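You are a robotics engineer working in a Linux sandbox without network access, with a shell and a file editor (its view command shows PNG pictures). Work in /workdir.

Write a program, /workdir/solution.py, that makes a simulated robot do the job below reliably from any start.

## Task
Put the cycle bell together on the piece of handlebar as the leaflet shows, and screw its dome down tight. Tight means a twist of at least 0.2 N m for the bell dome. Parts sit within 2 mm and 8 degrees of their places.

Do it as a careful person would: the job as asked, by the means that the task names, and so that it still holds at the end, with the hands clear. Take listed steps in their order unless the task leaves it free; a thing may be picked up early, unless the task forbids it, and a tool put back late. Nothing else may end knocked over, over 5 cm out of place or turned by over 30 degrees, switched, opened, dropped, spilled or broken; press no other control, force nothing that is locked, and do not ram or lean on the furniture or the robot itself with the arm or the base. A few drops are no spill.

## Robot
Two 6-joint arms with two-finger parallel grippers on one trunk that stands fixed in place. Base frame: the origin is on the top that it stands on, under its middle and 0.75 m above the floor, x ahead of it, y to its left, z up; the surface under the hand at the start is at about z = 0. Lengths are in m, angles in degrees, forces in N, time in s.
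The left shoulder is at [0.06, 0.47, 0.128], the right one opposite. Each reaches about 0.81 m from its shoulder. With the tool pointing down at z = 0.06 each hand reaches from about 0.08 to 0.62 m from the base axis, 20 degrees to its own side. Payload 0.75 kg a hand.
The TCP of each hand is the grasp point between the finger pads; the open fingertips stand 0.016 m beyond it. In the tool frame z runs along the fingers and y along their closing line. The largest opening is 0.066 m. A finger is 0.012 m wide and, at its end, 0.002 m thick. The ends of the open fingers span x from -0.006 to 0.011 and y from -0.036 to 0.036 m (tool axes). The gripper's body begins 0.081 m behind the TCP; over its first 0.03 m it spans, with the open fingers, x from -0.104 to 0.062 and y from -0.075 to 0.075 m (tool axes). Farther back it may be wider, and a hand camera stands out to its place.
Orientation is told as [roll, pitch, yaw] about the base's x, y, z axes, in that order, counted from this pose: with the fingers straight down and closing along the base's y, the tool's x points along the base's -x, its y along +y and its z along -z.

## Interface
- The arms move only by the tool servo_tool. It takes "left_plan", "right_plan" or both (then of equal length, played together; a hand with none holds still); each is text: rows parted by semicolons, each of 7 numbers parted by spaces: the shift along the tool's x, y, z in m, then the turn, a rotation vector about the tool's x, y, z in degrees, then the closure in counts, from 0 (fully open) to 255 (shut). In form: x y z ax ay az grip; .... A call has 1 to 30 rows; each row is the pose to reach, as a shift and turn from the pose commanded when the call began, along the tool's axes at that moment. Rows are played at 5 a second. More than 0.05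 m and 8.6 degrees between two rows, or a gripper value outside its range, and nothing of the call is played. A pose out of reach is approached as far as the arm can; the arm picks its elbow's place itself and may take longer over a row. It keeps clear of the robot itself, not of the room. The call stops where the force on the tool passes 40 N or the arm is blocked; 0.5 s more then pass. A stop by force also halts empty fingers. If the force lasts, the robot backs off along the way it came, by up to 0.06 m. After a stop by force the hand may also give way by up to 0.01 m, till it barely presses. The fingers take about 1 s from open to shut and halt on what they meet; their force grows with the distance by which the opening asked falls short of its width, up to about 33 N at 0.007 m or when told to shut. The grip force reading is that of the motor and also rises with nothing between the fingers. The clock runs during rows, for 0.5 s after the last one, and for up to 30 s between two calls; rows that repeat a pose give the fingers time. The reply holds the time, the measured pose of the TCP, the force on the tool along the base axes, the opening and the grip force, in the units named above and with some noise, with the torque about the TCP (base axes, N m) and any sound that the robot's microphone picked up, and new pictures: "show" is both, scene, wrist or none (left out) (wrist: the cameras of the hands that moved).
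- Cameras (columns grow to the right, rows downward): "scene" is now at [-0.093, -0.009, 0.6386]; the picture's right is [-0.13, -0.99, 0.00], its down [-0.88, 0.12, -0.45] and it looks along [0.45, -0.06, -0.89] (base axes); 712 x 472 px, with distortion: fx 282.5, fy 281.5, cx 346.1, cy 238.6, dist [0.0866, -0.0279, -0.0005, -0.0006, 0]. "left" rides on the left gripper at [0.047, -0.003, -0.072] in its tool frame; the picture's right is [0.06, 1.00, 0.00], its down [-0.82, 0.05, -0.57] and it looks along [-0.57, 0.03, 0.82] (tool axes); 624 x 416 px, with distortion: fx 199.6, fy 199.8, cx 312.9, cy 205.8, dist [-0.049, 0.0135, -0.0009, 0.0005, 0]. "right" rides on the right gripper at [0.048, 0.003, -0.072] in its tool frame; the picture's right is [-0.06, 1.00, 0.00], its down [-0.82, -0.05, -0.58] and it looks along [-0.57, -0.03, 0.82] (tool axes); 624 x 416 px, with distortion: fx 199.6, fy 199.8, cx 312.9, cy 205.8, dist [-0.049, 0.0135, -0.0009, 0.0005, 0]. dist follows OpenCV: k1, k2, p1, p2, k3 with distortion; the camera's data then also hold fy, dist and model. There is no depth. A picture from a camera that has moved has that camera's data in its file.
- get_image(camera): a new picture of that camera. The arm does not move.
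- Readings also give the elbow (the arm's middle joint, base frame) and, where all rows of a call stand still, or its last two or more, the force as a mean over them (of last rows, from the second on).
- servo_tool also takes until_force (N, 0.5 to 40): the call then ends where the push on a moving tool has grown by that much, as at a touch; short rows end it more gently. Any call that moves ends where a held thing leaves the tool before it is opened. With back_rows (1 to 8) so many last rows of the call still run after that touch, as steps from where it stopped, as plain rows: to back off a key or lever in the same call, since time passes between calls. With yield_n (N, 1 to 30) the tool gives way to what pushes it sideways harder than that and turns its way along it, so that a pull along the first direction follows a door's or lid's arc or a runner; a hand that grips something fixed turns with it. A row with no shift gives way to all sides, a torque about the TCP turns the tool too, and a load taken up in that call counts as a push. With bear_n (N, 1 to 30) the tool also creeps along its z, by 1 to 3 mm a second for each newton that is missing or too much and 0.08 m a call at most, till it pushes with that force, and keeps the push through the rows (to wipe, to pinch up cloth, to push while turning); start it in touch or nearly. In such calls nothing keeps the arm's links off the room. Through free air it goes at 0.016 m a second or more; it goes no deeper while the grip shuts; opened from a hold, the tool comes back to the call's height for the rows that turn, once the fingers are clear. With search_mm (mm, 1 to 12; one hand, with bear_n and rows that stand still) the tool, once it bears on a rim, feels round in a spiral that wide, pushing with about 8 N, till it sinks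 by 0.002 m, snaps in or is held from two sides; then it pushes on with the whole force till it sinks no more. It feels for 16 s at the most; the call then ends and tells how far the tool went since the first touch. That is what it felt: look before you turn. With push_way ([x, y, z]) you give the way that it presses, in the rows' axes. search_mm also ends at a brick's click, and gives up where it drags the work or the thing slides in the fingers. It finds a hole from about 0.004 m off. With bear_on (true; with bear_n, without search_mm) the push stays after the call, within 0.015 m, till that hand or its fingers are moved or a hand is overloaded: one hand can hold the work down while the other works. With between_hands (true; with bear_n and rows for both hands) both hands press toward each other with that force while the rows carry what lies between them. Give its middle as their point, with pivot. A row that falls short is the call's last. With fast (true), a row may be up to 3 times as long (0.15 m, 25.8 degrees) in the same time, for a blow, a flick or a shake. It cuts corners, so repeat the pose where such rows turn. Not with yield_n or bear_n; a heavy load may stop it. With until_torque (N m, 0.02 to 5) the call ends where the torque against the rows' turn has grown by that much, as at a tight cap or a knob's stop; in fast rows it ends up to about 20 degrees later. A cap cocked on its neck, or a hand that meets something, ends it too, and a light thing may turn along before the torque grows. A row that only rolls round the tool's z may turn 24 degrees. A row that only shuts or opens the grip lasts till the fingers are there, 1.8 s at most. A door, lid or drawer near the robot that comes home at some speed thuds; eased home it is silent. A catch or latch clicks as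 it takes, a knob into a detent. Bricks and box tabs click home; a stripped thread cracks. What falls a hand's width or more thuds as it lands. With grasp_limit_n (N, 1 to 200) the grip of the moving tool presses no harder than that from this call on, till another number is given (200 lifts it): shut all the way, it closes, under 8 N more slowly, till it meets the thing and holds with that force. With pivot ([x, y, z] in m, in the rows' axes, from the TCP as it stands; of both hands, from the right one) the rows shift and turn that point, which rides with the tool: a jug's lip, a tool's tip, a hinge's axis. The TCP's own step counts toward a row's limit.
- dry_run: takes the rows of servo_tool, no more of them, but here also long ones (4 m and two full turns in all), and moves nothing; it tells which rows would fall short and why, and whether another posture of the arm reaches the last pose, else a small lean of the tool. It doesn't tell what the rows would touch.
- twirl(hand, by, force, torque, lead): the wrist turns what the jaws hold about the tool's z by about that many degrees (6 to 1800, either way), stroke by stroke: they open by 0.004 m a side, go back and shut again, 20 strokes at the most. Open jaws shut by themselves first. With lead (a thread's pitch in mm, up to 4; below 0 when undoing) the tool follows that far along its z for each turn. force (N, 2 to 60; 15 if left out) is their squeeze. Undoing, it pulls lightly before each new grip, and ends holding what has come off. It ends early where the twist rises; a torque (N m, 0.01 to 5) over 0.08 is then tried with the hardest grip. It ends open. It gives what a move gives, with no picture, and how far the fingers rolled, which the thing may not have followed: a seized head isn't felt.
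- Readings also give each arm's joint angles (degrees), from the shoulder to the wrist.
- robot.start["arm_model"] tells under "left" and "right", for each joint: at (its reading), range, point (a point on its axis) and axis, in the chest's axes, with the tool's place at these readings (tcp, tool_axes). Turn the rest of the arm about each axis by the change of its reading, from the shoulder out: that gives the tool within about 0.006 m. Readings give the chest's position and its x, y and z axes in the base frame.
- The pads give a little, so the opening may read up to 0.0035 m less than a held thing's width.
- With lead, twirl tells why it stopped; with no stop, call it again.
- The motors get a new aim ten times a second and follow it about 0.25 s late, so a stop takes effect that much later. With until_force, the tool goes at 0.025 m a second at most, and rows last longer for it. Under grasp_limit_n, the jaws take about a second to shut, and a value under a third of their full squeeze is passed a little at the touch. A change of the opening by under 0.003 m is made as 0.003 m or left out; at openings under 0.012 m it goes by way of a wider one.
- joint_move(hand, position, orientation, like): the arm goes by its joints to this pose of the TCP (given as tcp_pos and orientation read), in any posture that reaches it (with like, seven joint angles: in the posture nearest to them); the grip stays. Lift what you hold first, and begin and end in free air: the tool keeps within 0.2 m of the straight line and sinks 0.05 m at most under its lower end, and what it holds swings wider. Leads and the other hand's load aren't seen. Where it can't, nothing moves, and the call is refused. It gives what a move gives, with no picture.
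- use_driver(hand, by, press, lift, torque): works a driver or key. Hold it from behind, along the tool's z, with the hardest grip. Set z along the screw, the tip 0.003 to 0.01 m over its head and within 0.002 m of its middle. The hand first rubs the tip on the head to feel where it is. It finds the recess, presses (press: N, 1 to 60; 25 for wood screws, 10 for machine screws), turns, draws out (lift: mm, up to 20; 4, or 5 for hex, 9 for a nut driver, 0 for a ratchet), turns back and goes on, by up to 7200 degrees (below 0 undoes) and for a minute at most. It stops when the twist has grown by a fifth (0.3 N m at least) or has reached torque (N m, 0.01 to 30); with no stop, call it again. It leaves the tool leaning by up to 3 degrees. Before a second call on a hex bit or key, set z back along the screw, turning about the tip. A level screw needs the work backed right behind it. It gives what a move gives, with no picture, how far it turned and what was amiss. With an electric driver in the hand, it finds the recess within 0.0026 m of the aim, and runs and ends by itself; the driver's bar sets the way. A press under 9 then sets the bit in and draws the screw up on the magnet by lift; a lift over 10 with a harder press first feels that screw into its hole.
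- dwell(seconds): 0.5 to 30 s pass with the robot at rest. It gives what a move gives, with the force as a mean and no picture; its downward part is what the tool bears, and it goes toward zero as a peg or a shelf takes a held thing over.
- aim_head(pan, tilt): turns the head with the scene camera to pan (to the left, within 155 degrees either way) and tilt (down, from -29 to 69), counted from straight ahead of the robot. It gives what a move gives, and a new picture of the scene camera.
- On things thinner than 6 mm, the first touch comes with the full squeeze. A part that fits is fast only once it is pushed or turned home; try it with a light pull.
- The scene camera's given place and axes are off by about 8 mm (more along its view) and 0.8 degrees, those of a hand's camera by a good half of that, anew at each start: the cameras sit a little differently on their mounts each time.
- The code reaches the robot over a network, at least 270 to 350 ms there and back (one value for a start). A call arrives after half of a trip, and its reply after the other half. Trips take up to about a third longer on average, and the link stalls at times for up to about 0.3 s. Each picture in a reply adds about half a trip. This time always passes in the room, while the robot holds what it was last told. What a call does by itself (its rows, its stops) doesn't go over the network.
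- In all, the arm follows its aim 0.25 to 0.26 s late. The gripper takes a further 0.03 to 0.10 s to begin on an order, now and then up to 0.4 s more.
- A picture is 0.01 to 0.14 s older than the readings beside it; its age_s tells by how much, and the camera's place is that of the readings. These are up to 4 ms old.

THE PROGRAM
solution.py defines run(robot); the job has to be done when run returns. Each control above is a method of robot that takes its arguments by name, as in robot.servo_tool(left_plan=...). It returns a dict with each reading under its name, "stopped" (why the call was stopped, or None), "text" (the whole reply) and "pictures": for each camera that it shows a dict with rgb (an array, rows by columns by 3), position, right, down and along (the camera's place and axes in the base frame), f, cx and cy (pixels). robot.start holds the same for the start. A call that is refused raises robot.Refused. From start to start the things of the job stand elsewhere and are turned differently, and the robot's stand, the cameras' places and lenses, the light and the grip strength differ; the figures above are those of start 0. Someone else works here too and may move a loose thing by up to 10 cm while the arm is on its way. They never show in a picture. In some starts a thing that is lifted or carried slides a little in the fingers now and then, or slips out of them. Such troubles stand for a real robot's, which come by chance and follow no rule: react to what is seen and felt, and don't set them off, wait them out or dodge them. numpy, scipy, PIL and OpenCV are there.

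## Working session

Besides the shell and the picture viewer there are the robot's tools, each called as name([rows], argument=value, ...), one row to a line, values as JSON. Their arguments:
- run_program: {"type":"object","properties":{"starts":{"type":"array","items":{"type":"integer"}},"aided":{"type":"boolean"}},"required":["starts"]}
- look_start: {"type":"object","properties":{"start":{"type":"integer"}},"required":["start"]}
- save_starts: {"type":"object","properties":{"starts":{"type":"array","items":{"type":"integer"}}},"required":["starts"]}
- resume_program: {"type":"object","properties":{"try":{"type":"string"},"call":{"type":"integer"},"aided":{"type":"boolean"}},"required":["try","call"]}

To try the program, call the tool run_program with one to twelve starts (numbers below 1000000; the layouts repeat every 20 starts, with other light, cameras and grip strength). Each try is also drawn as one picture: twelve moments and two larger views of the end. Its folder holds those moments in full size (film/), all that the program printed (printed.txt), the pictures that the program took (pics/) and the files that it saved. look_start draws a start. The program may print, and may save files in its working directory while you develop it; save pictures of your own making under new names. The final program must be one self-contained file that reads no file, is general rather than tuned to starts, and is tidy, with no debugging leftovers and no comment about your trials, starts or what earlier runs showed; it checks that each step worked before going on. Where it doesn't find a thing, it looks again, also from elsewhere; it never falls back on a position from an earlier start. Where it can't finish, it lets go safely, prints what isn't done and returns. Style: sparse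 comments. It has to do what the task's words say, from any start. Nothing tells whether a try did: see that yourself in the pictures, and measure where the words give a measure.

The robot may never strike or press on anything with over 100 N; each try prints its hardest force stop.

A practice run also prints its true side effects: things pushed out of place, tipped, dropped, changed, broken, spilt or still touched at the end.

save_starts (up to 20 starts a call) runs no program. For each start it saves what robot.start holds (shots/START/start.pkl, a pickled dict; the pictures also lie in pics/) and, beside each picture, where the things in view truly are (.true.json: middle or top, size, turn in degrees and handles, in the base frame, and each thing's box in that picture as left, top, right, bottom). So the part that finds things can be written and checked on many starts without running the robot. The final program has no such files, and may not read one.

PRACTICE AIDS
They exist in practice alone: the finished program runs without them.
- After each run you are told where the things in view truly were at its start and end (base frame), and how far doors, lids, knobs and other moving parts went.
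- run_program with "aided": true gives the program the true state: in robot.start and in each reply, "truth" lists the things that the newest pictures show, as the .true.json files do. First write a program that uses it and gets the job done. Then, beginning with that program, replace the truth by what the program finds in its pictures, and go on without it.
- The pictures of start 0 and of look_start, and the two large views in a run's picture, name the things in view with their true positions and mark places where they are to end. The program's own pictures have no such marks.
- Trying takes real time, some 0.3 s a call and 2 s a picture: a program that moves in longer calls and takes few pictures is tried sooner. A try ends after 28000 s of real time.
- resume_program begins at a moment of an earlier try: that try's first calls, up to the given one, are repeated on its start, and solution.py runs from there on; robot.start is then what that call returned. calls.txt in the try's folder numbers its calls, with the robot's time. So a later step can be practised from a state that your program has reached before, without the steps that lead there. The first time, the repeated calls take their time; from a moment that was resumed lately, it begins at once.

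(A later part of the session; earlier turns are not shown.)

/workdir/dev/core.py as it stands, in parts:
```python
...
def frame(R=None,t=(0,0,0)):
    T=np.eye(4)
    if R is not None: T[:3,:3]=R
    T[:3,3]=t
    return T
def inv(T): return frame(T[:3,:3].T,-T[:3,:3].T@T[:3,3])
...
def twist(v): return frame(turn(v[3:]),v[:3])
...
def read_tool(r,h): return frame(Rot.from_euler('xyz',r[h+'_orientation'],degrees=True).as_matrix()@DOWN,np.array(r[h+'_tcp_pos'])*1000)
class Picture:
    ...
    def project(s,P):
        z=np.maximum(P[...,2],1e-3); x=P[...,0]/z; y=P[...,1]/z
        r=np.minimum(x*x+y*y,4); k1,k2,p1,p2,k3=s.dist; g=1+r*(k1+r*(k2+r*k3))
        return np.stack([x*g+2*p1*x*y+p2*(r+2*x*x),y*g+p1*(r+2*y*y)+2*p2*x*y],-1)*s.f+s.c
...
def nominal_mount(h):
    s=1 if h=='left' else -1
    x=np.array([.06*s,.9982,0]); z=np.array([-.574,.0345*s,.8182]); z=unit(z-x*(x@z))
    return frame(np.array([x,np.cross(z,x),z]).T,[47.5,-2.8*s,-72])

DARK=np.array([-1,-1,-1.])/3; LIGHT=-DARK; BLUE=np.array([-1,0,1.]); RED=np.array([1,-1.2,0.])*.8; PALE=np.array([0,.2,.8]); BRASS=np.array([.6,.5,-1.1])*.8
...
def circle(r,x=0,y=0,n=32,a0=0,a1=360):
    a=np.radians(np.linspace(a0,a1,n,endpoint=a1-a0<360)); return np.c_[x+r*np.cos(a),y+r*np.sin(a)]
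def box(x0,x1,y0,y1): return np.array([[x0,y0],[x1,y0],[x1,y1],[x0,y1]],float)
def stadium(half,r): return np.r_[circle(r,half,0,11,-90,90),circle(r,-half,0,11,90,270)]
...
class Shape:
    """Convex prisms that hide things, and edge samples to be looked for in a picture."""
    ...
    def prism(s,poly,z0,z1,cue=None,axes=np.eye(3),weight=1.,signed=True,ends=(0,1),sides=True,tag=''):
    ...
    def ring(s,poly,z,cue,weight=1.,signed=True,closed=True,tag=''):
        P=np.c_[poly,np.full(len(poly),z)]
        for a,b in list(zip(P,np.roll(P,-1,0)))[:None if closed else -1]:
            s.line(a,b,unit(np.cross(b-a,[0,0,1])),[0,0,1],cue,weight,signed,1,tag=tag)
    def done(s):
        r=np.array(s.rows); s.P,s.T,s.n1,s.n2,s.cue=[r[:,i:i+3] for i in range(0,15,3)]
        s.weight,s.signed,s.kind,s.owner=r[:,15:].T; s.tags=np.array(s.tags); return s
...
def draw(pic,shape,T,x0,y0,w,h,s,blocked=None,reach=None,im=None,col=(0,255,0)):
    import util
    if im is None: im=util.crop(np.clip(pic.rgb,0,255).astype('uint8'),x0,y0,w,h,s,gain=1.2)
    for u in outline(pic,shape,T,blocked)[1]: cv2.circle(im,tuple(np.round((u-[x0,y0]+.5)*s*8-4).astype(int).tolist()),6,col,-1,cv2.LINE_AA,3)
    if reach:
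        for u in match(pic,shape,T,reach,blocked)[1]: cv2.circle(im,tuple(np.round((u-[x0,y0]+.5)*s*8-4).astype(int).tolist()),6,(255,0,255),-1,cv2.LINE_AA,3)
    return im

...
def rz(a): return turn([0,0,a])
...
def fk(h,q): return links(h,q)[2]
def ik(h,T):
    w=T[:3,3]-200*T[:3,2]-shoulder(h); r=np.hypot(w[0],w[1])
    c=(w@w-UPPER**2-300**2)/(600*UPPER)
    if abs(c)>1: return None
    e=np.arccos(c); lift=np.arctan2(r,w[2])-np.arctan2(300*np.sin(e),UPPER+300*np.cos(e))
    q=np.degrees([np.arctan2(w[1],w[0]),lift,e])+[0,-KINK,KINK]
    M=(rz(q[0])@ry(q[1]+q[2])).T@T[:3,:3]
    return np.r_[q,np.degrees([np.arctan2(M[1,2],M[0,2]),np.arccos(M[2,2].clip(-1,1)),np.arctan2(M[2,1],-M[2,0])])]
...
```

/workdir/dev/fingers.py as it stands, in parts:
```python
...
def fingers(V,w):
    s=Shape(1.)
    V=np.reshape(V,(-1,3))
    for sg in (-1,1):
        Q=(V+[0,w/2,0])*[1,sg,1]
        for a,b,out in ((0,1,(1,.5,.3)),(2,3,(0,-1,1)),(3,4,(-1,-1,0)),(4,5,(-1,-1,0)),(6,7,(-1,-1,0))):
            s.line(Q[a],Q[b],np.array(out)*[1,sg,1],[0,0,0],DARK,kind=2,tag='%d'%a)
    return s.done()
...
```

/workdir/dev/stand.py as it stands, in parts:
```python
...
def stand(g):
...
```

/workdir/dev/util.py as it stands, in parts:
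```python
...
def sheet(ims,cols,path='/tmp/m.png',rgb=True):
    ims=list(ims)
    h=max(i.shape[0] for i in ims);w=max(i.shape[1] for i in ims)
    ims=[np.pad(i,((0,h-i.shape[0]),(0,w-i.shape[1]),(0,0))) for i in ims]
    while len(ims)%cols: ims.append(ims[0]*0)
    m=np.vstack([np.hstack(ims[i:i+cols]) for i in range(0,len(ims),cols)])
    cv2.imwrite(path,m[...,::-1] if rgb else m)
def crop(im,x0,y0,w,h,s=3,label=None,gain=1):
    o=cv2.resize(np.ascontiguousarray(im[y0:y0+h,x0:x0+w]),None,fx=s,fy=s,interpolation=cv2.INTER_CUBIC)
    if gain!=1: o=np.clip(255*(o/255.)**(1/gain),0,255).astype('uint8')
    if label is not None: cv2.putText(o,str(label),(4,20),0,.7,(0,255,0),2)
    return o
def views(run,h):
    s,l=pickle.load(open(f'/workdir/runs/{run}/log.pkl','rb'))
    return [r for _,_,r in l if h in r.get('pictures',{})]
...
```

```bash
cd /workdir; cat dev/lib0.py; cat dev/util.py; cat dev/stand.py; cat dev/ba.py; cat dev/fingers.py
```

```text
import numpy as np, cv2, pickle, json
from scipy.spatial.transform import Rotation as Rot
R0=np.diag([-1.,1.,-1.])
def RPY(r,p,y): return Rot.from_euler('xyz',[r,p,y],degrees=True).as_matrix()@R0
def rpy(R): return Rot.from_matrix(R@R0.T).as_euler('xyz',degrees=True)
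class Bot:
    def __init__(s,robot):
        s.r=robot; s.last=robot.start; s.grip={'left':0,'right':0}; s.log=[]
        s.cmd={h:s.pose(h) for h in('left','right')}
    def pose(s,h):
        return np.array(s.last[h+'_tcp_pos']),RPY(*s.last[h+'_orientation'])
    def call(s,name,**k):
        r=getattr(s.r,name)(**k); s.last={**s.last,**r}; s.log.append((name,k,r)); return r
    def move(s,h,p,R,grip=None,show='none',step=0.03,hold=0,**k):
        p0,Rc=s.cmd[h]
        if grip is not None: s.grip[h]=grip
        d=Rc.T@(np.array(p)-p0); rv=Rot.from_matrix(Rc.T@R).as_rotvec(degrees=True)
        n=int(max(1,np.ceil(np.linalg.norm(d)/step),np.ceil(np.linalg.norm(rv)/8)))
        rows=[' '.join('%.5f'%v for v in [*(d*min(1,i/n)),*(rv*min(1,i/n))])+' %d'%s.grip[h] for i in range(1,n+1+hold)]
        r=s.call('servo_tool',**{h+'_plan':';'.join(rows)},show=show,**k)
        s.cmd[h]=(np.array(p,float),R)
        q,Q=s.pose(h)
        print(h,'cmd',np.round(p,4),np.round(rpy(R),1),'err mm',np.round((q-p)*1000,1),'deg',np.round(Rot.from_matrix(Q@R.T).as_rotvec(degrees=True),1),'F',r[h+'_wrist_force'],'w',r[h+'_width'],r['stopped'],'t',r['t'])
        return r
    def save(s,n='log.pkl'): pickle.dump((s.r.start,s.log),open(n,'wb'))
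def ik(h,p,R):
    sg=1 if h=='right' else -1
    w=np.array(p)-0.2*R[:,2]-[0.06,-0.47*sg,0.128]
    az=np.arctan2(w[1],w[0]); r=np.hypot(w[0],w[1]); d=np.hypot(r,w[2])
    a=np.hypot(.0595,.3); c=(d*d-a*a-.09)/(2*a*.3)
    if abs(c)>1: return None
    e=np.arccos(c); off=np.arctan2(.0595,.3)
    q2=np.arctan2(r,w[2])-np.arctan2(.3*np.sin(e),a+.3*np.cos(e))-off
    q3=e+off
    F=Rot.from_euler('ZY',[az,q2+q3]).as_matrix()
    M=F.T@R
    q5=np.arccos(np.clip(M[2,2],-1,1)); q4=np.arctan2(M[1,2],M[0,2]); q6=np.arctan2(M[2,1],-M[2,0])
    return np.degrees([az*sg,q2,q3,q4*sg,q5,q6*sg])
def fk(h,q):
    sg=1 if h=='right' else -1
    q=np.array(q)*[sg,1,1,sg,1,sg]
    A=Rot.from_euler('ZY',q[:2],degrees=True); B=A*Rot.from_euler('Y',q[2],degrees=True)
    R=(B*Rot.from_euler('ZYZ',q[3:],degrees=True)).as_matrix()
    return np.array([0.06,-0.47*sg,0.128])+A.apply([.0595,0,.3])+B.apply([0,0,.3])+0.2*R[:,2],R
def okq(h,p,R):
    q=ik(h,p,R)
    return q is not None and q[2]>22 and 15<q[4]<122 and abs(q[5])<168 and q[1]<66
def okpath(h,a,b):
    rv=Rot.from_matrix(a[1].T@b[1]).as_rotvec(); last=None
    for t in np.linspace(0,1,25):
        p=a[0]+t*(np.array(b[0])-a[0]);R=a[1]@Rot.from_rotvec(rv*t).as_matrix()
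        if not okq(h,p,R): return False
        q=ik(h,p,R)
        if last is not None and abs(q-last).max()>60: return False
        last=q
    return True
def YT(yaw,pitch=0,roll=0): return RPY(roll,pitch,yaw)
import numpy as np,cv2,pickle,glob,sys
def sheet(ims,cols,path='/tmp/m.png',rgb=True):
    ims=list(ims)
    h=max(i.shape[0] for i in ims);w=max(i.shape[1] for i in ims)
    ims=[np.pad(i,((0,h-i.shape[0]),(0,w-i.shape[1]),(0,0))) for i in ims]
    while len(ims)%cols: ims.append(ims[0]*0)
    m=np.vstack([np.hstack(ims[i:i+cols]) for i in range(0,len(ims),cols)])
    cv2.imwrite(path,m[...,::-1] if rgb else m)
def crop(im,x0,y0,w,h,s=3,label=None,gain=1):
    o=cv2.resize(np.ascontiguousarray(im[y0:y0+h,x0:x0+w]),None,fx=s,fy=s,interpolation=cv2.INTER_CUBIC)
    if gain!=1: o=np.clip(255*(o/255.)**(1/gain),0,255).astype('uint8')
    if label is not None: cv2.putText(o,str(label),(4,20),0,.7,(0,255,0),2)
    return o
def views(run,h):
    s,l=pickle.load(open(f'/workdir/runs/{run}/log.pkl','rb'))
    return [r for _,_,r in l if h in r.get('pictures',{})]
def grid(o,x0,y0,s,step=20):
    o=o.copy()
    for x in range(-(-x0//step)*step,x0+o.shape[1]//s,step):
        X=int((x-x0+.5)*s); cv2.line(o,(X,0),(X,8),(0,255,255),1); cv2.putText(o,str(x),(X-12,20),0,.4,(0,255,255),1)
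        for y in range(-(-y0//step)*step,y0+o.shape[0]//s,step): cv2.circle(o,(X,int((y-y0+.5)*s)),1,(0,255,255),-1)
    for y in range(-(-y0//step)*step,y0+o.shape[0]//s,step):
        Y=int((y-y0+.5)*s); cv2.putText(o,str(y),(0,Y+4),0,.4,(0,255,255),1)
    return o
import sys; sys.path.insert(0,'/workdir/dev')
import core
from core import *; from util import *
G=dict(px=27,py=70,pz=4,cx=14,c0=43,c1=55,cs=36,ct=46,ctx=8,bz=29,bl=66,br=11.1,R=26,Ri=24.6,z0=43,fl=46,rim=50,sx=19,sy=62,sr=4,sz=5,ax=-18.5,ay=-.5,bx=0,by=-14,pin=61,post=75,sh=68,pr=2.7,qr=1.4,nw=7)
def stand(g):
    s=Shape(2.)
    s.prism(box(-g['px'],g['px'],-g['py'],g['py']),0,g['pz'],BLUE,tag='plate')
    c=np.array([[-g['cx'],g['pz']],[g['cx'],g['pz']],[g['cx'],g['cs']],[g['ctx'],g['ct']],[-g['ctx'],g['ct']],[-g['cx'],g['cs']]])
    for a,b in ((g['c0'],g['c1']),(-g['c1'],-g['c0'])): s.prism(c,a,b,BLUE,ALONG_Y,tag='clamp')
    s.prism(circle(g['br'],0,g['bz'],24),-g['bl'],g['bl'],PALE,ALONG_Y,weight=.3,signed=False,tag='bar')
    s.prism(circle(g['R'],n=48),g['z0'],g['fl'],PALE,ends=(0,),signed=False,weight=.5,sides=False,tag='cup0')
    s.prism(circle(g['R'],n=48),g['fl'],g['rim'],PALE,ends=(1,),signed=False,sides=False,tag='cup')
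    s.solids.pop()
    s.rows=[r for r,t in zip(s.rows,s.tags) if not(t=='cup' and r[0]<0 and abs(r[1])<8.5 and (r.__setitem__(15,0) or 0))]
    for r in s.rows:
        if r[18]==len(s.solids): r[18]=-1
    s.ring(circle(g['Ri'],n=40,a0=-160,a1=160),g['rim'],DARK,closed=False,weight=.3,tag='inner')
    for x in (-1,1):
        for y in (-1,1): s.ring(circle(g['sr'],x*g['sx'],y*g['sy'],12),g['sz'],-BLUE,tag='screw')
    for x,y in ((g['ax'],g['ay']),(g['bx'],g['by'])): s.prism(circle(g['qr'],x,y,16),g['fl'],g['pin'],LIGHT,ends=(1,),signed=False,weight=.5,tag='pin')
    s.prism(circle(g['pr'],0,0,16),g['fl']+3,g['sh'],LIGHT,ends=(),signed=False,weight=.5,tag='post')
    s.prism(circle(2,0,0,16),g['sh'],g['post'],LIGHT,ends=(1,),signed=False,weight=.5,tag='tip')
    return s.done()
if __name__=='__main__':
    X,E=pickle.load(open('/workdir/dev/fingers.pkl','rb'))
    V=views('006_start8','left');M=nominal_mount('left')@twist(E[0]);sh=stand(G);T=[]
    for k in (13,14,12,8,16,24):
        v=V[k];pic=Picture(v['pictures']['left']);bl=finger_mask(pic,M,v['left_width']*1000)
        A=inv(read_tool(v,'left')@M)@frame(None,[370,35,0])
        g,sc=shift_search(pic,sh,A,30,bl);A=swing(pic,A,g,(0,0,30))
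        x,q,_=refine(pic,sh,lambda x:A@twist(x),[10,10,10,4,4,4],(8,6,4,3,3),bl);print(k,g,sc,x,q);A=A@twist(x)
        c=pic.project(apply(A,[0,0,30])).astype(int)
        T.append(draw(pic,sh,A,max(0,c[0]-110),max(0,c[1]-70),220,140,4,bl))
    sheet(T,2)
import sys; sys.path.insert(0,'/workdir/dev')
import core
from core import *; from util import *
def ba(make,G,free,obs,reaches,psig=(10,10,10,4,4,4),gsig=3.,dofs=None):
    """obs: list of [pic,T,blocked]; T is updated"""
    G=dict(G); G0=dict(G); nf=len(free); D=np.eye(6) if dofs is None else np.eye(6)[dofs]; nd=len(D); ps=D@np.array(psig,float)
    for reach in reaches:
        core.COUNTS=[0,[]]; sh=make(G); dP=[]
        for k in free:
            core.COUNTS[0]=0; dP.append((make({**G,k:G[k]+.01}).P-sh.P)/.01)
        core.COUNTS=None
        N=nf+nd*len(obs); H=np.zeros((N,N)); g=np.zeros(N); med=[]; tags={}
        for c,(pic,T,bl) in enumerate(obs):
            i,uv,n,w,_=match(pic,sh,T,reach,bl)
            f=lambda T,P:((pic.project(apply(T,P))-uv)*n).sum(1)
            r=f(T,sh.P[i]); J=np.zeros((len(r),N))
            for k in range(nf): J[:,k]=(f(T,sh.P[i]+dP[k][i]*.01)-r)/.01
            for k in range(nd): J[:,nf+nd*c+k]=(f(T@twist(D[k]*.01),sh.P[i])-r)/.01
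            W=w/(1+(r/(reach/5))**2); H+=J.T@(J*W[:,None]); g+=J.T@(W*r); med.append(np.median(abs(r)))
            for t,v in zip(sh.tags[i],r): tags.setdefault(t,[]).append(v)
        H+=np.diag(np.r_[np.full(nf,1/gsig**2),np.tile(1/ps**2,len(obs))])
        dx=-np.linalg.solve(H,g)
        for k,d in zip(free,dx): G[k]+=d
        for o,d in zip(obs,dx[nf:].reshape(-1,nd)): o[1]=o[1]@twist(d@D)
    sd=np.sqrt(np.diag(np.linalg.inv(H)))*.4
    print('med',np.array(med)); print({str(t):(len(v),round(float(np.median(v)),2),round(float(np.median(np.abs(v))),2)) for t,v in tags.items()})
    print(', '.join('%s=%.2f(%.2f)'%(k,G[k],s) for k,s in zip(free,sd)))
    return G
import sys; sys.path.insert(0,'/workdir/dev')
import core
from core import *; from util import *
def fingers(V,w):
    s=Shape(1.)
    V=np.reshape(V,(-1,3))
    for sg in (-1,1):
        Q=(V+[0,w/2,0])*[1,sg,1]
        for a,b,out in ((0,1,(1,.5,.3)),(2,3,(0,-1,1)),(3,4,(-1,-1,0)),(4,5,(-1,-1,0)),(6,7,(-1,-1,0))):
            s.line(Q[a],Q[b],np.array(out)*[1,sg,1],[0,0,0],DARK,kind=2,tag='%d'%a)
    return s.done()
def shift_search(pic,shape,T,R=14):
    i,uv,n=outline(pic,shape,T); s,d=responses(pic,shape,i,uv,n,R*1.5)
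    g=np.mgrid[-R:R+1,-R:R+1].reshape(2,-1).T
    k=np.clip(np.round((g@n.T-s[0])*2).astype(int),0,len(s)-1)
    sc=np.tanh(d/15)[np.arange(len(i)),k].mean(1)
    return g[sc.argmax()],sc.max()
if __name__=='__main__':
    V=views('006_start8','left');pic=Picture(V[0]['pictures']['left'])
    M=nominal_mount('left')@twist([2.9,.14,.1,-.02,.26,.33])
    # initial lines by two-view intersection
    D=[[(232,161),(378.5,169),(283,163.3),(329,165.6)],[(120,186.5),(485,206),(210,188),(392,196)],
       [(237.8,161),(373.8,168.5),(286,163),(327,165.5)],[(240.7,179),(370,186),(286.7,182),(325,184)],
       [(203,267),(398,273),(264.5,270),(339,272)],[(171,345),(420,349),(247,348),(353,350)],
       [(134,384),(452,387),(228,386),(365.5,387.5)],[(120,408),(462,410),(224,409),(368.5,411)]]
    X=[]
    for o in D:
        f=least_squares(lambda p:np.concatenate([pic.project(apply(inv(M),[p[0],s*(p[1]+w/2),p[2]]))-u for u,s,w in zip(o,(-1,1,-1,1),(65.6,65.6,18.9,18.9))]),[0,0,-10]);X.append(f.x);print(f.x,f.cost)
    X=np.array(X)
    cams=[]
    for run,h in (('006_start8','left'),('006_start17','left'),('006_start18','right')):
        cams.append((h,[(Picture(v['pictures'][h]),v[h+'_width']*1000) for k,v in enumerate(views(run,h)) if k in (0,1,2,3,5,10,15,22)]))
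    for s in range(20):
        d=pickle.load(open(f'/workdir/shots/{s}/start.pkl','rb'))
        for h in('left','right'): cams.append((h,[(Picture(d['pictures'][h]),d[h+'_width']*1000)]))
    E=np.zeros((len(cams),6))
    for c,(h,L) in enumerate(cams):
        pic,w=L[-1]; sh=fingers(X,w); keep=np.isin(sh.tags,['0','2','3']); sh.weight=sh.weight*keep
        sh.rows=[r for r,k in zip(sh.rows,keep) if k]; sh.tags=list(sh.tags[keep]); sh.done()
        g,sc=shift_search(pic,sh,inv(nominal_mount(h)),20); E[c,:2]=-g*.42
    def rowsfor(sh,h,e,pic,m): 
        i,uv,n,w,_=m; return ((pic.project(apply(inv(nominal_mount(h)@twist(e)),sh.P[i]))-uv)*n).sum(1)
    for it,reach in enumerate((10,8,6,4,3,3,2,2,2,2)):
        N=X.size+E.size; H=np.zeros((N,N)); g=np.zeros(N); rms=[]
        for c,(h,L) in enumerate(cams):
            for pic,w in L:
                core.COUNTS=[0,[]]; sh=fingers(X,w)
                m=match(pic,sh,inv(nominal_mount(h)@twist(E[c])),reach); r=rowsfor(sh,h,E[c],pic,m)
                J=np.zeros((len(r),N))
                for k in range(6): J[:,X.size+6*c+k]=(rowsfor(sh,h,E[c]+np.eye(6)[k]*.01,pic,m)-r)/.01
                if it>2:
                  for k in range(X.size):
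                    core.COUNTS[0]=0; J[:,k]=(rowsfor(fingers(X.ravel()+np.eye(X.size)[k]*.01,w),h,E[c],pic,m)-r)/.01
                W=m[3]/(1+(r/(reach/5))**2); H+=J.T@(J*W[:,None]); g+=J.T@(W*r); rms.append(np.median(abs(r)))
        pw=np.tile([1/2.5**2]*3+[1/.3**2]*3,len(cams))*.5
        H+=np.diag(np.r_[np.full(X.size,.05),pw]); g[X.size:]+=pw*E.ravel()
        dx=-np.linalg.solve(H,g); X=X+dx[:X.size].reshape(-1,3); E=E+dx[X.size:].reshape(-1,6); print(it,np.median(rms),np.max(rms))
    core.COUNTS=None
    print(X);print(E[:3]);print(E[3::2].mean(0),E[4::2].mean(0),E[3:].std(0)); print(np.array(rms))
    pickle.dump((X,E),open('/workdir/dev/fingers.pkl','wb'))
    sheet([draw(cams[c][1][k][0],fingers(X,cams[c][1][k][1]),inv(nominal_mount(cams[c][0])@twist(E[c])),90,140,440,276,2) for c,k in ((0,2),(2,6),(5,0),(26,0))],2)
```

View /workdir/start0/pics/000_scene.png

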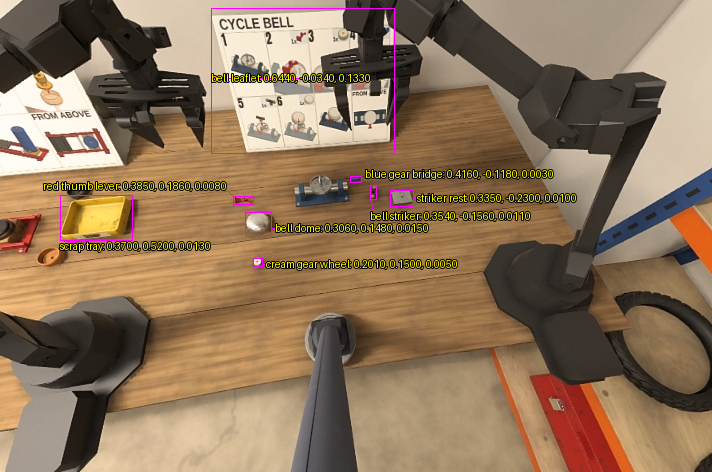

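```bash
cd /workdir; cat > /tmp/a.py <<'E'
import sys; sys.path.insert(0,'/workdir/dev')
from util import *
V=views('006_start8','left')
sheet([crop(V[k]['pictures']['left']['rgb'],200,60,220,150,3,k,1.3) for k in (12,13,14,21,22,24)],3)
E
python3 /tmp/a.py; ls shots/0 shots/0/pics; cat shots/0/pics/*scene.true.json | head -c 3000
```

```text
shots/0:
pics
start.pkl

shots/0/pics:
000_left.json
000_left.png
000_left.true.json
000_right.json
000_right.png
000_right.true.json
000_scene.json
000_scene.png
000_scene.true.json
{"time_s": 0.0, "things": [{"name": "red thumb lever", "centre": [0.385, 0.186, 0.008], "size": [0.024, 0.044, 0.015], "yaw": -175.0, "tilt": 0, "foot_top_z": [0.0, 0.015], "box": [233, 196, 253, 204]}, {"name": "cream gear wheel", "centre": [0.201, 0.15, 0.005], "size": [0.017, 0.017, 0.01], "yaw": 69.0, "tilt": 0, "foot_top_z": [0.0, 0.01], "box": [253, 258, 262, 266]}, {"name": "blue gear bridge", "centre": [0.416, -0.118, 0.003], "size": [0.031, 0.008, 0.006], "yaw": -88.0, "tilt": 0, "foot_top_z": [0.0, 0.007], "box": [350, 176, 361, 182]}, {"name": "bell striker", "centre": [0.354, -0.156, 0.011], "size": [0.041, 0.011, 0.022], "yaw": -21.0, "tilt": 0, "foot_top_z": [0.0, 0.022], "box": [370, 185, 376, 199]}, {"name": "bell dome", "centre": [0.306, 0.148, 0.015], "size": [0.059, 0.058, 0.029], "yaw": -46.0, "tilt": 0, "foot_top_z": [0.0, 0.029], "box": [245, 212, 271, 235]}, {"name": "striker rest", "centre": [0.335, -0.23, 0.01], "size": [0.05, 0.04, 0.019], "yaw": -90.0, "tilt": 0, "foot_top_z": [0.0, 0.019], "box": [390, 190, 413, 206]}, {"name": "bell leaflet", "centre": [0.644, -0.034, 0.133], "size": [0.42, 0.193, 0.265], "yaw": -92.0, "tilt": 0, "foot_top_z": [0.0, 0.265], "box": [211, 8, 394, 153]}, {"name": "scrap tray", "centre": [0.37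, 0.52, 0.013], "size": [0.12, 0.1, 0.026], "yaw": -90.0, "tilt": 0, "foot_top_z": [0.0, 0.026], "box": [60, 195, 132, 240]}]}
```

View /tmp/m.png

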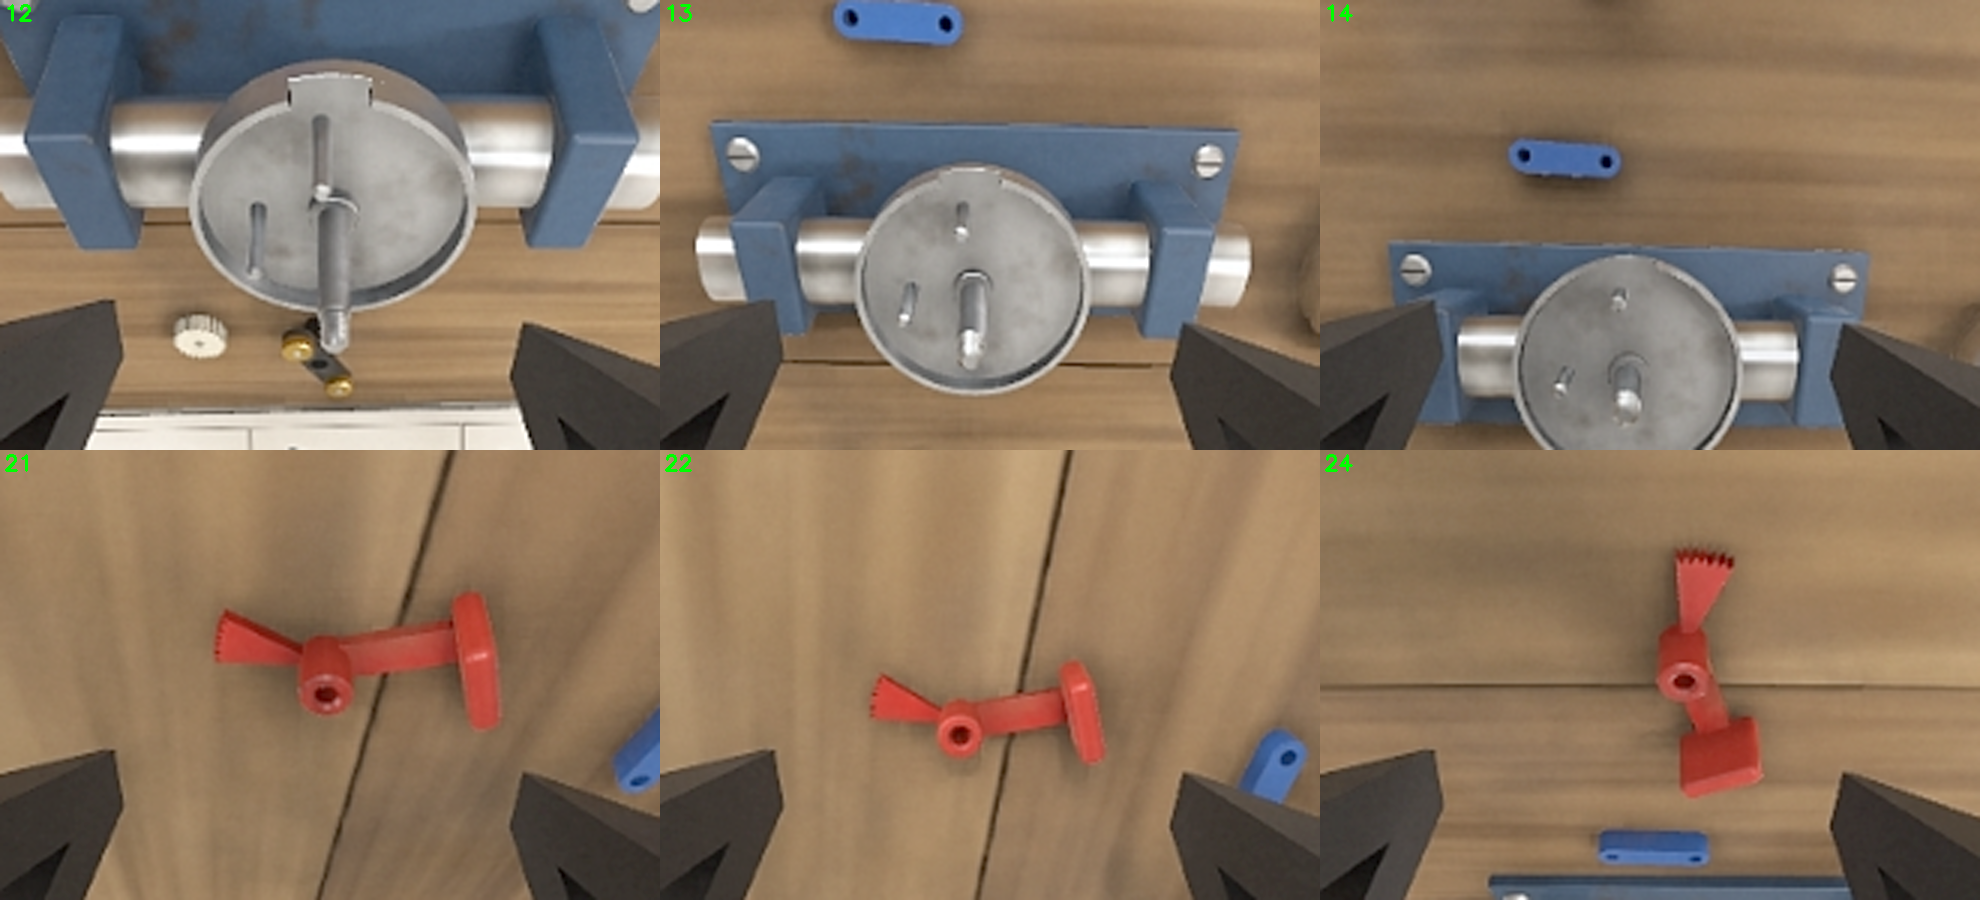

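```bash
cd /workdir; cat > /tmp/a.py <<'E'
import sys; sys.path.insert(0,'/workdir/dev')
from util import *
V=views('006_start18','right')
print(len(V))
sheet([crop(V[k]['pictures']['right']['rgb'],262,85,100,80,4,k,1.2) for k in range(18,38)],5)
V=views('006_start17','left')
print(len(V))
sheet([crop(V[k]['pictures']['left']['rgb'],252,75,120,100,3,k,1.2) for k in range(6,len(V))],6,'/tmp/m2.png')
E
python3 /tmp/a.py
```

```text
41
29
```

View /tmp/m.png

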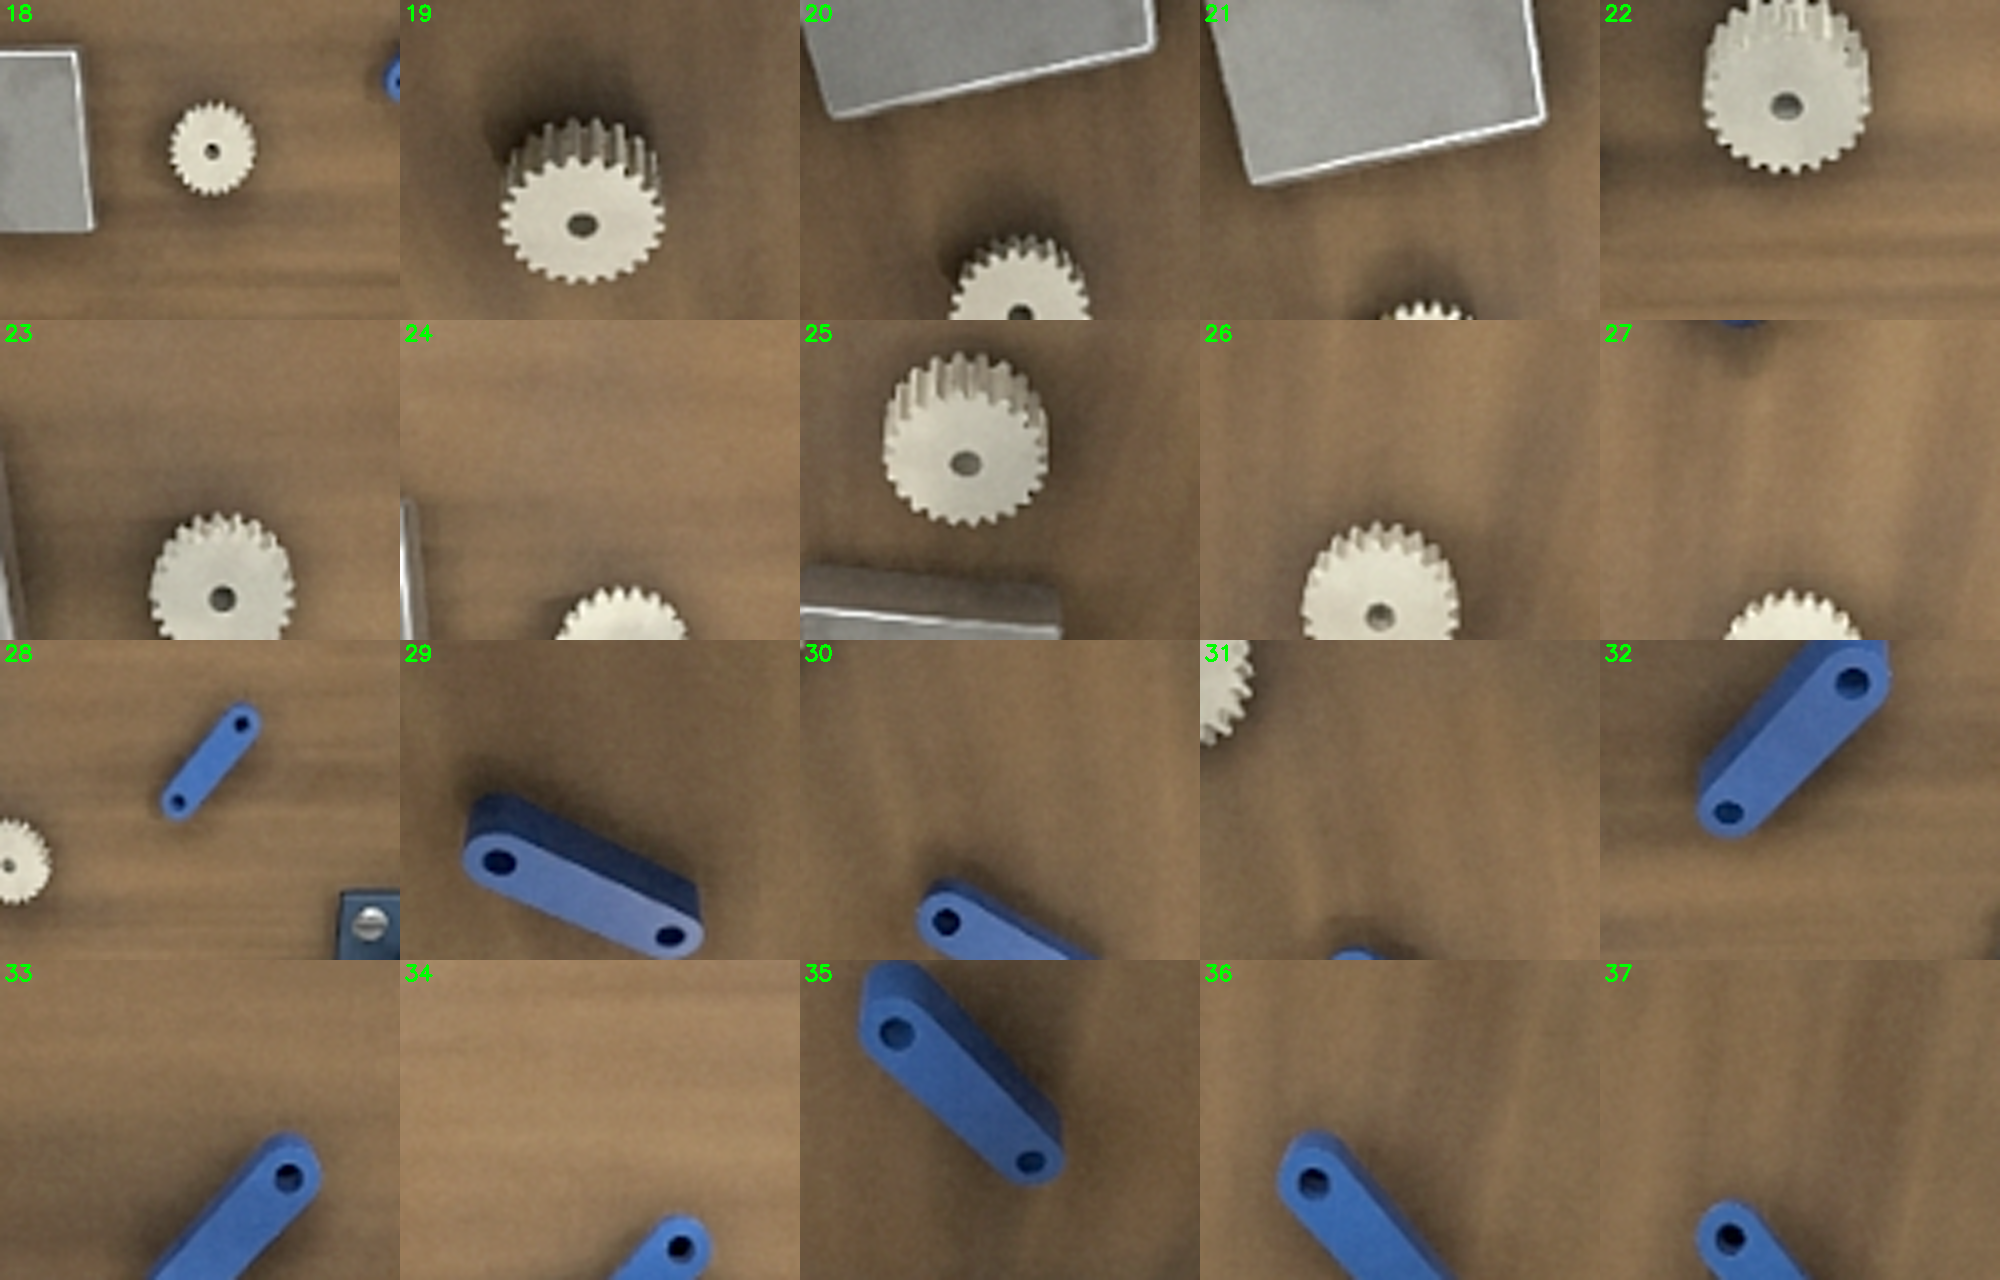

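View /tmp/m2.png

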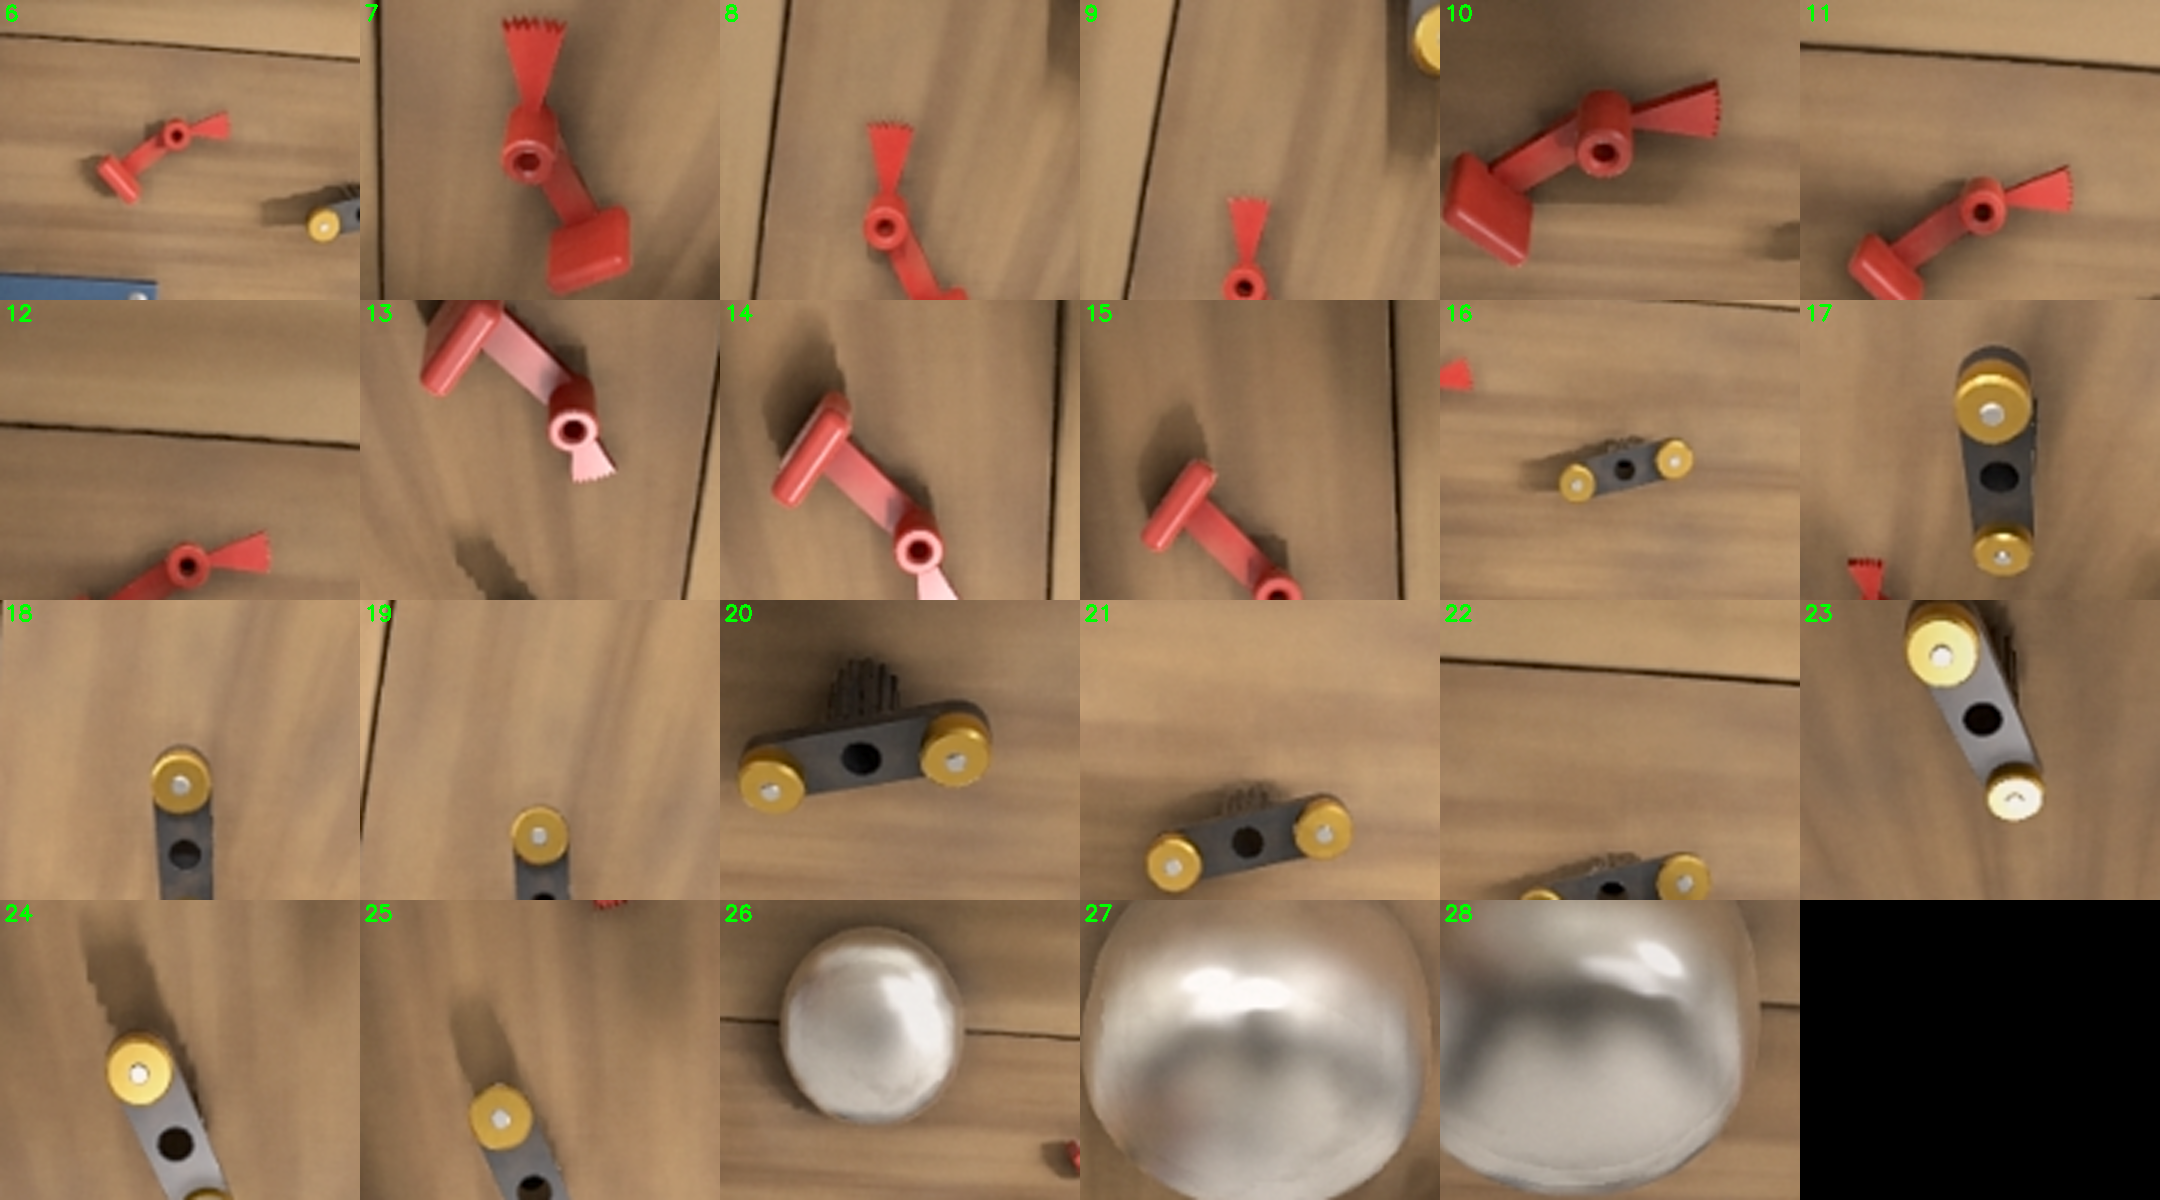

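```bash
cd /workdir; cat > dev/parts.py <<'E'
import sys; sys.path.insert(0,'/workdir/dev')
import core
from core import *; from util import *
from stand import stand
def rot2(P,a): return P@rz(a)[:2,:2].T
def lever(g):
    s=Shape(1.)
    s.prism(circle(g['hr'],n=24),0,g['hz'],RED,tag='hub')
    s.prism(rot2(box(g['p1'],-2,-g['aw'],g['aw']),0),g['az0'],g['az'],RED,tag='arm')
    c=g['pc']; x0,x1,w=g['p0'],g['p1'],g['pw']
    s.prism(np.array([[x0+c,-w],[x1-c,-w],[x1,-w+c],[x1,w-c],[x1-c,w],[x0+c,w],[x0,w-c],[x0,-w+c]]),g['pz0'],g['pz'],RED,tag='pad')
    s.prism(rot2(np.r_[[[3,-g['sw']]],circle(g['sr'],n=4,a0=-g['sh'],a1=g['sh']),[[3,g['sw']]]],g['sa']),0,g['sz'],RED,tag='sector')
    s.ring(circle(g['r'],n=10),g['hz'],DARK,tag='hole')
    return s.done()
def gear(g):
    s=Shape(1.)
    s.prism(circle(g['R'],n=36),g['z0'],g['z1'],PALE,tag='disc')
    s.ring(circle(g['r'],n=10),g['z1'],DARK,weight=2,tag='hole')
    return s.done()
def bridge(g):
    s=Shape(1.)
    s.prism(stadium(g['h'],g['R']),0,g['z1'],BLUE,tag='body')
    for x in (-1,1): s.ring(circle(g['r'],x*g['d'],0,10),g['z1'],DARK,tag='hole')
    return s.done()
def striker(g):
    s=Shape(1.)
    s.prism(circle(g['pr'],n=24),0,g['z0'],DARK,weight=.3,tag='pinion')
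    s.prism(stadium(g['h'],g['R']),g['z0'],g['z1'],-BRASS*.7+DARK*.3,tag='bar')
    s.ring(circle(g['r'],n=16),g['z1'],DARK,tag='hole')
    for x in (-1,1):
        s.prism(circle(g['wr'],x*g['d'],0,24),g['z1'],g['z2'],BRASS,tag='weight')
        s.ring(circle(g['rr'],x*g['d'],0,8),g['z3'],-BRASS,tag='rivet')
    return s.done()
MAKE=dict(stand=stand,lever=lever,gear=gear,bridge=bridge,striker=striker)
GEO=dict(lever=dict(hr=4,hz=10,p0=-26,p1=-21,pw=9,pc=1,pz0=0,pz=14.6,aw=3,az0=0,az=3,sw=1.2,sr=17,sh=13,sa=-28,sz=3,r=1.7),
 gear=dict(R=8.2,z0=4,z1=10,r=1.65),bridge=dict(h=11.4,R=4,z1=6.5,r=1.7,d=11.4),
 striker=dict(pr=5,z0=15.5,z1=18,h=15,R=5,r=3,wr=5.3,d=15,z2=21,rr=1.5,z3=21.8))
NAMES={'red thumb lever':'lever','cream gear wheel':'gear','blue gear bridge':'bridge','bell striker':'striker','bell dome':'dome','striker rest':'rest','bell leaflet':'leaflet'}
def truth(k):
    import json
    out={}
    for c in ('left','right','scene'):
        for t in json.load(open(f'/workdir/shots/{k}/pics/000_{c}.true.json'))['things']:
            if t['name'] in NAMES: out[NAMES[t['name']]]=(np.array(t['centre'])*1000,t['yaw'])
    return out
E
cat > /tmp/a.py <<'E'
import sys; sys.path.insert(0,'/workdir/dev')
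from parts import *
d=pickle.load(open('/workdir/dev/stand.pkl','rb')); print(d[0]); print([type(x) for x in d])
X,E=pickle.load(open('/workdir/dev/fingers.pkl','rb'))
for k in (8,17,18): print(truth(k))
T=[]
for run,h,e,dq,k,items in (('006_start8','left',E[0],[-0.92,0.73,-0.92,2.45,-1.0,1.47],8,(('lever',21),('lever',24),('bridge',13))),('006_start18','right',E[2],[-0.46,1.08,-1.13,-0.38,0.87,-3.05],18,(('gear',19),('gear',25),('bridge',29))),('006_start17','left',E[1],np.zeros(6),17,(('lever',7),('striker',20),('striker',17)))):
    V=views(run,h); M=nominal_mount(h)@twist(e); tr=truth(k)
    for n,i in items:
        v=V[i]; pic=Picture(v['pictures'][h]); C=fk(h,ik(h,read_tool(v,h))+dq)@M
        W=frame(rz(tr[n][1]),[*tr[n][0][:2],0])
        if n=='lever': W=W@frame(rz(90),[0,4,0])
        A=inv(C)@W; c=pic.project(A[:3,3]).astype(int)
        T.append(draw(pic,MAKE[n](GEO[n]),A,c[0]-60,max(0,c[1]-50),120,100,5))
sheet(T,3)
E
python3 /tmp/a.py
```

```text
{'px': np.float64(27.205647128974018), 'py': 70, 'pz': np.float64(4.447872135280402), 'cx': np.float64(14.1402731872395), 'c0': np.float64(42.351095027979035), 'c1': np.float64(55.194343942384926), 'cs': np.float64(41.84185355977678), 'ct': np.float64(41.87638353684554), 'ctx': np.float64(9.363587104560294), 'bz': np.float64(28.829695685668035), 'bl': np.float64(66.28081788410987), 'br': np.float64(10.627035559799221), 'R': np.float64(26.849965771144575), 'Ri': np.float64(25.343786131357966), 'z0': np.float64(40.76743231331616), 'fl': np.float64(45.999318105865605), 'rim': np.float64(49.55533663923949), 'sx': np.float64(19.607285352624242), 'sy': np.float64(62.472591611595405), 'sr': np.float64(4.483462367618613), 'sz': np.float64(5.144876450293331), 'ax': np.float64(-18.728886863908244), 'ay': np.float64(-2.032096771802622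), 'bx': np.float64(-0.0637117740644603), 'by': np.float64(-14.510871403860879), 'pin': np.float64(60.25908578002802), 'post': np.float64(76.57772928040461), 'sh': np.float64(67.9998651083765), 'pr': np.float64(2.711216759218582), 'qr': np.float64(1.3433212126128589), 'nw': 7}
[<class 'dict'>, <class 'list'>]
{'lever': (array([258.,  20.,   8.]), 115.0), 'gear': (array([475., -19.,   5.]), -16.0), 'bridge': (array([324.,  11.,   3.]), -93.0), 'striker': (array([477.,  25.,  11.]), -151.0), 'dome': (array([385., 163.,  15.]), -40.0), 'rest': (array([ 335., -180.,   10.]), -90.0), 'leaflet': (array([637.,  -6., 133.]), -88.0)}
{'lever': (array([295.,  53.,   8.]), 45.0), 'gear': (array([402.,  64.,   5.]), -6.0), 'bridge': (array([ 380., -158.,    3.]), -61.0), 'striker': (array([310., 123.,  11.]), -73.0), 'dome': (array([265., -42.,  15.]), 156.0), 'rest': (array([ 335., -230.,   10.]), -90.0), 'leaflet': (array([ 595., -141.,  133.]), -102.0)}
{'lever': (array([346., -49.,   8.]), 93.0), 'gear': (array([ 237., -126.,    5.]), 178.0), 'bridge': (array([214., -76.,   3.]), -42.0), 'striker': (array([166.,  66.,  11.]), 144.0), 'dome': (array([  92., -154.,   15.]), 158.0), 'rest': (array([ 235., -180.,   10.]), -90.0), 'leaflet': (array([499.,  48., 133.]), -95.0)}
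```

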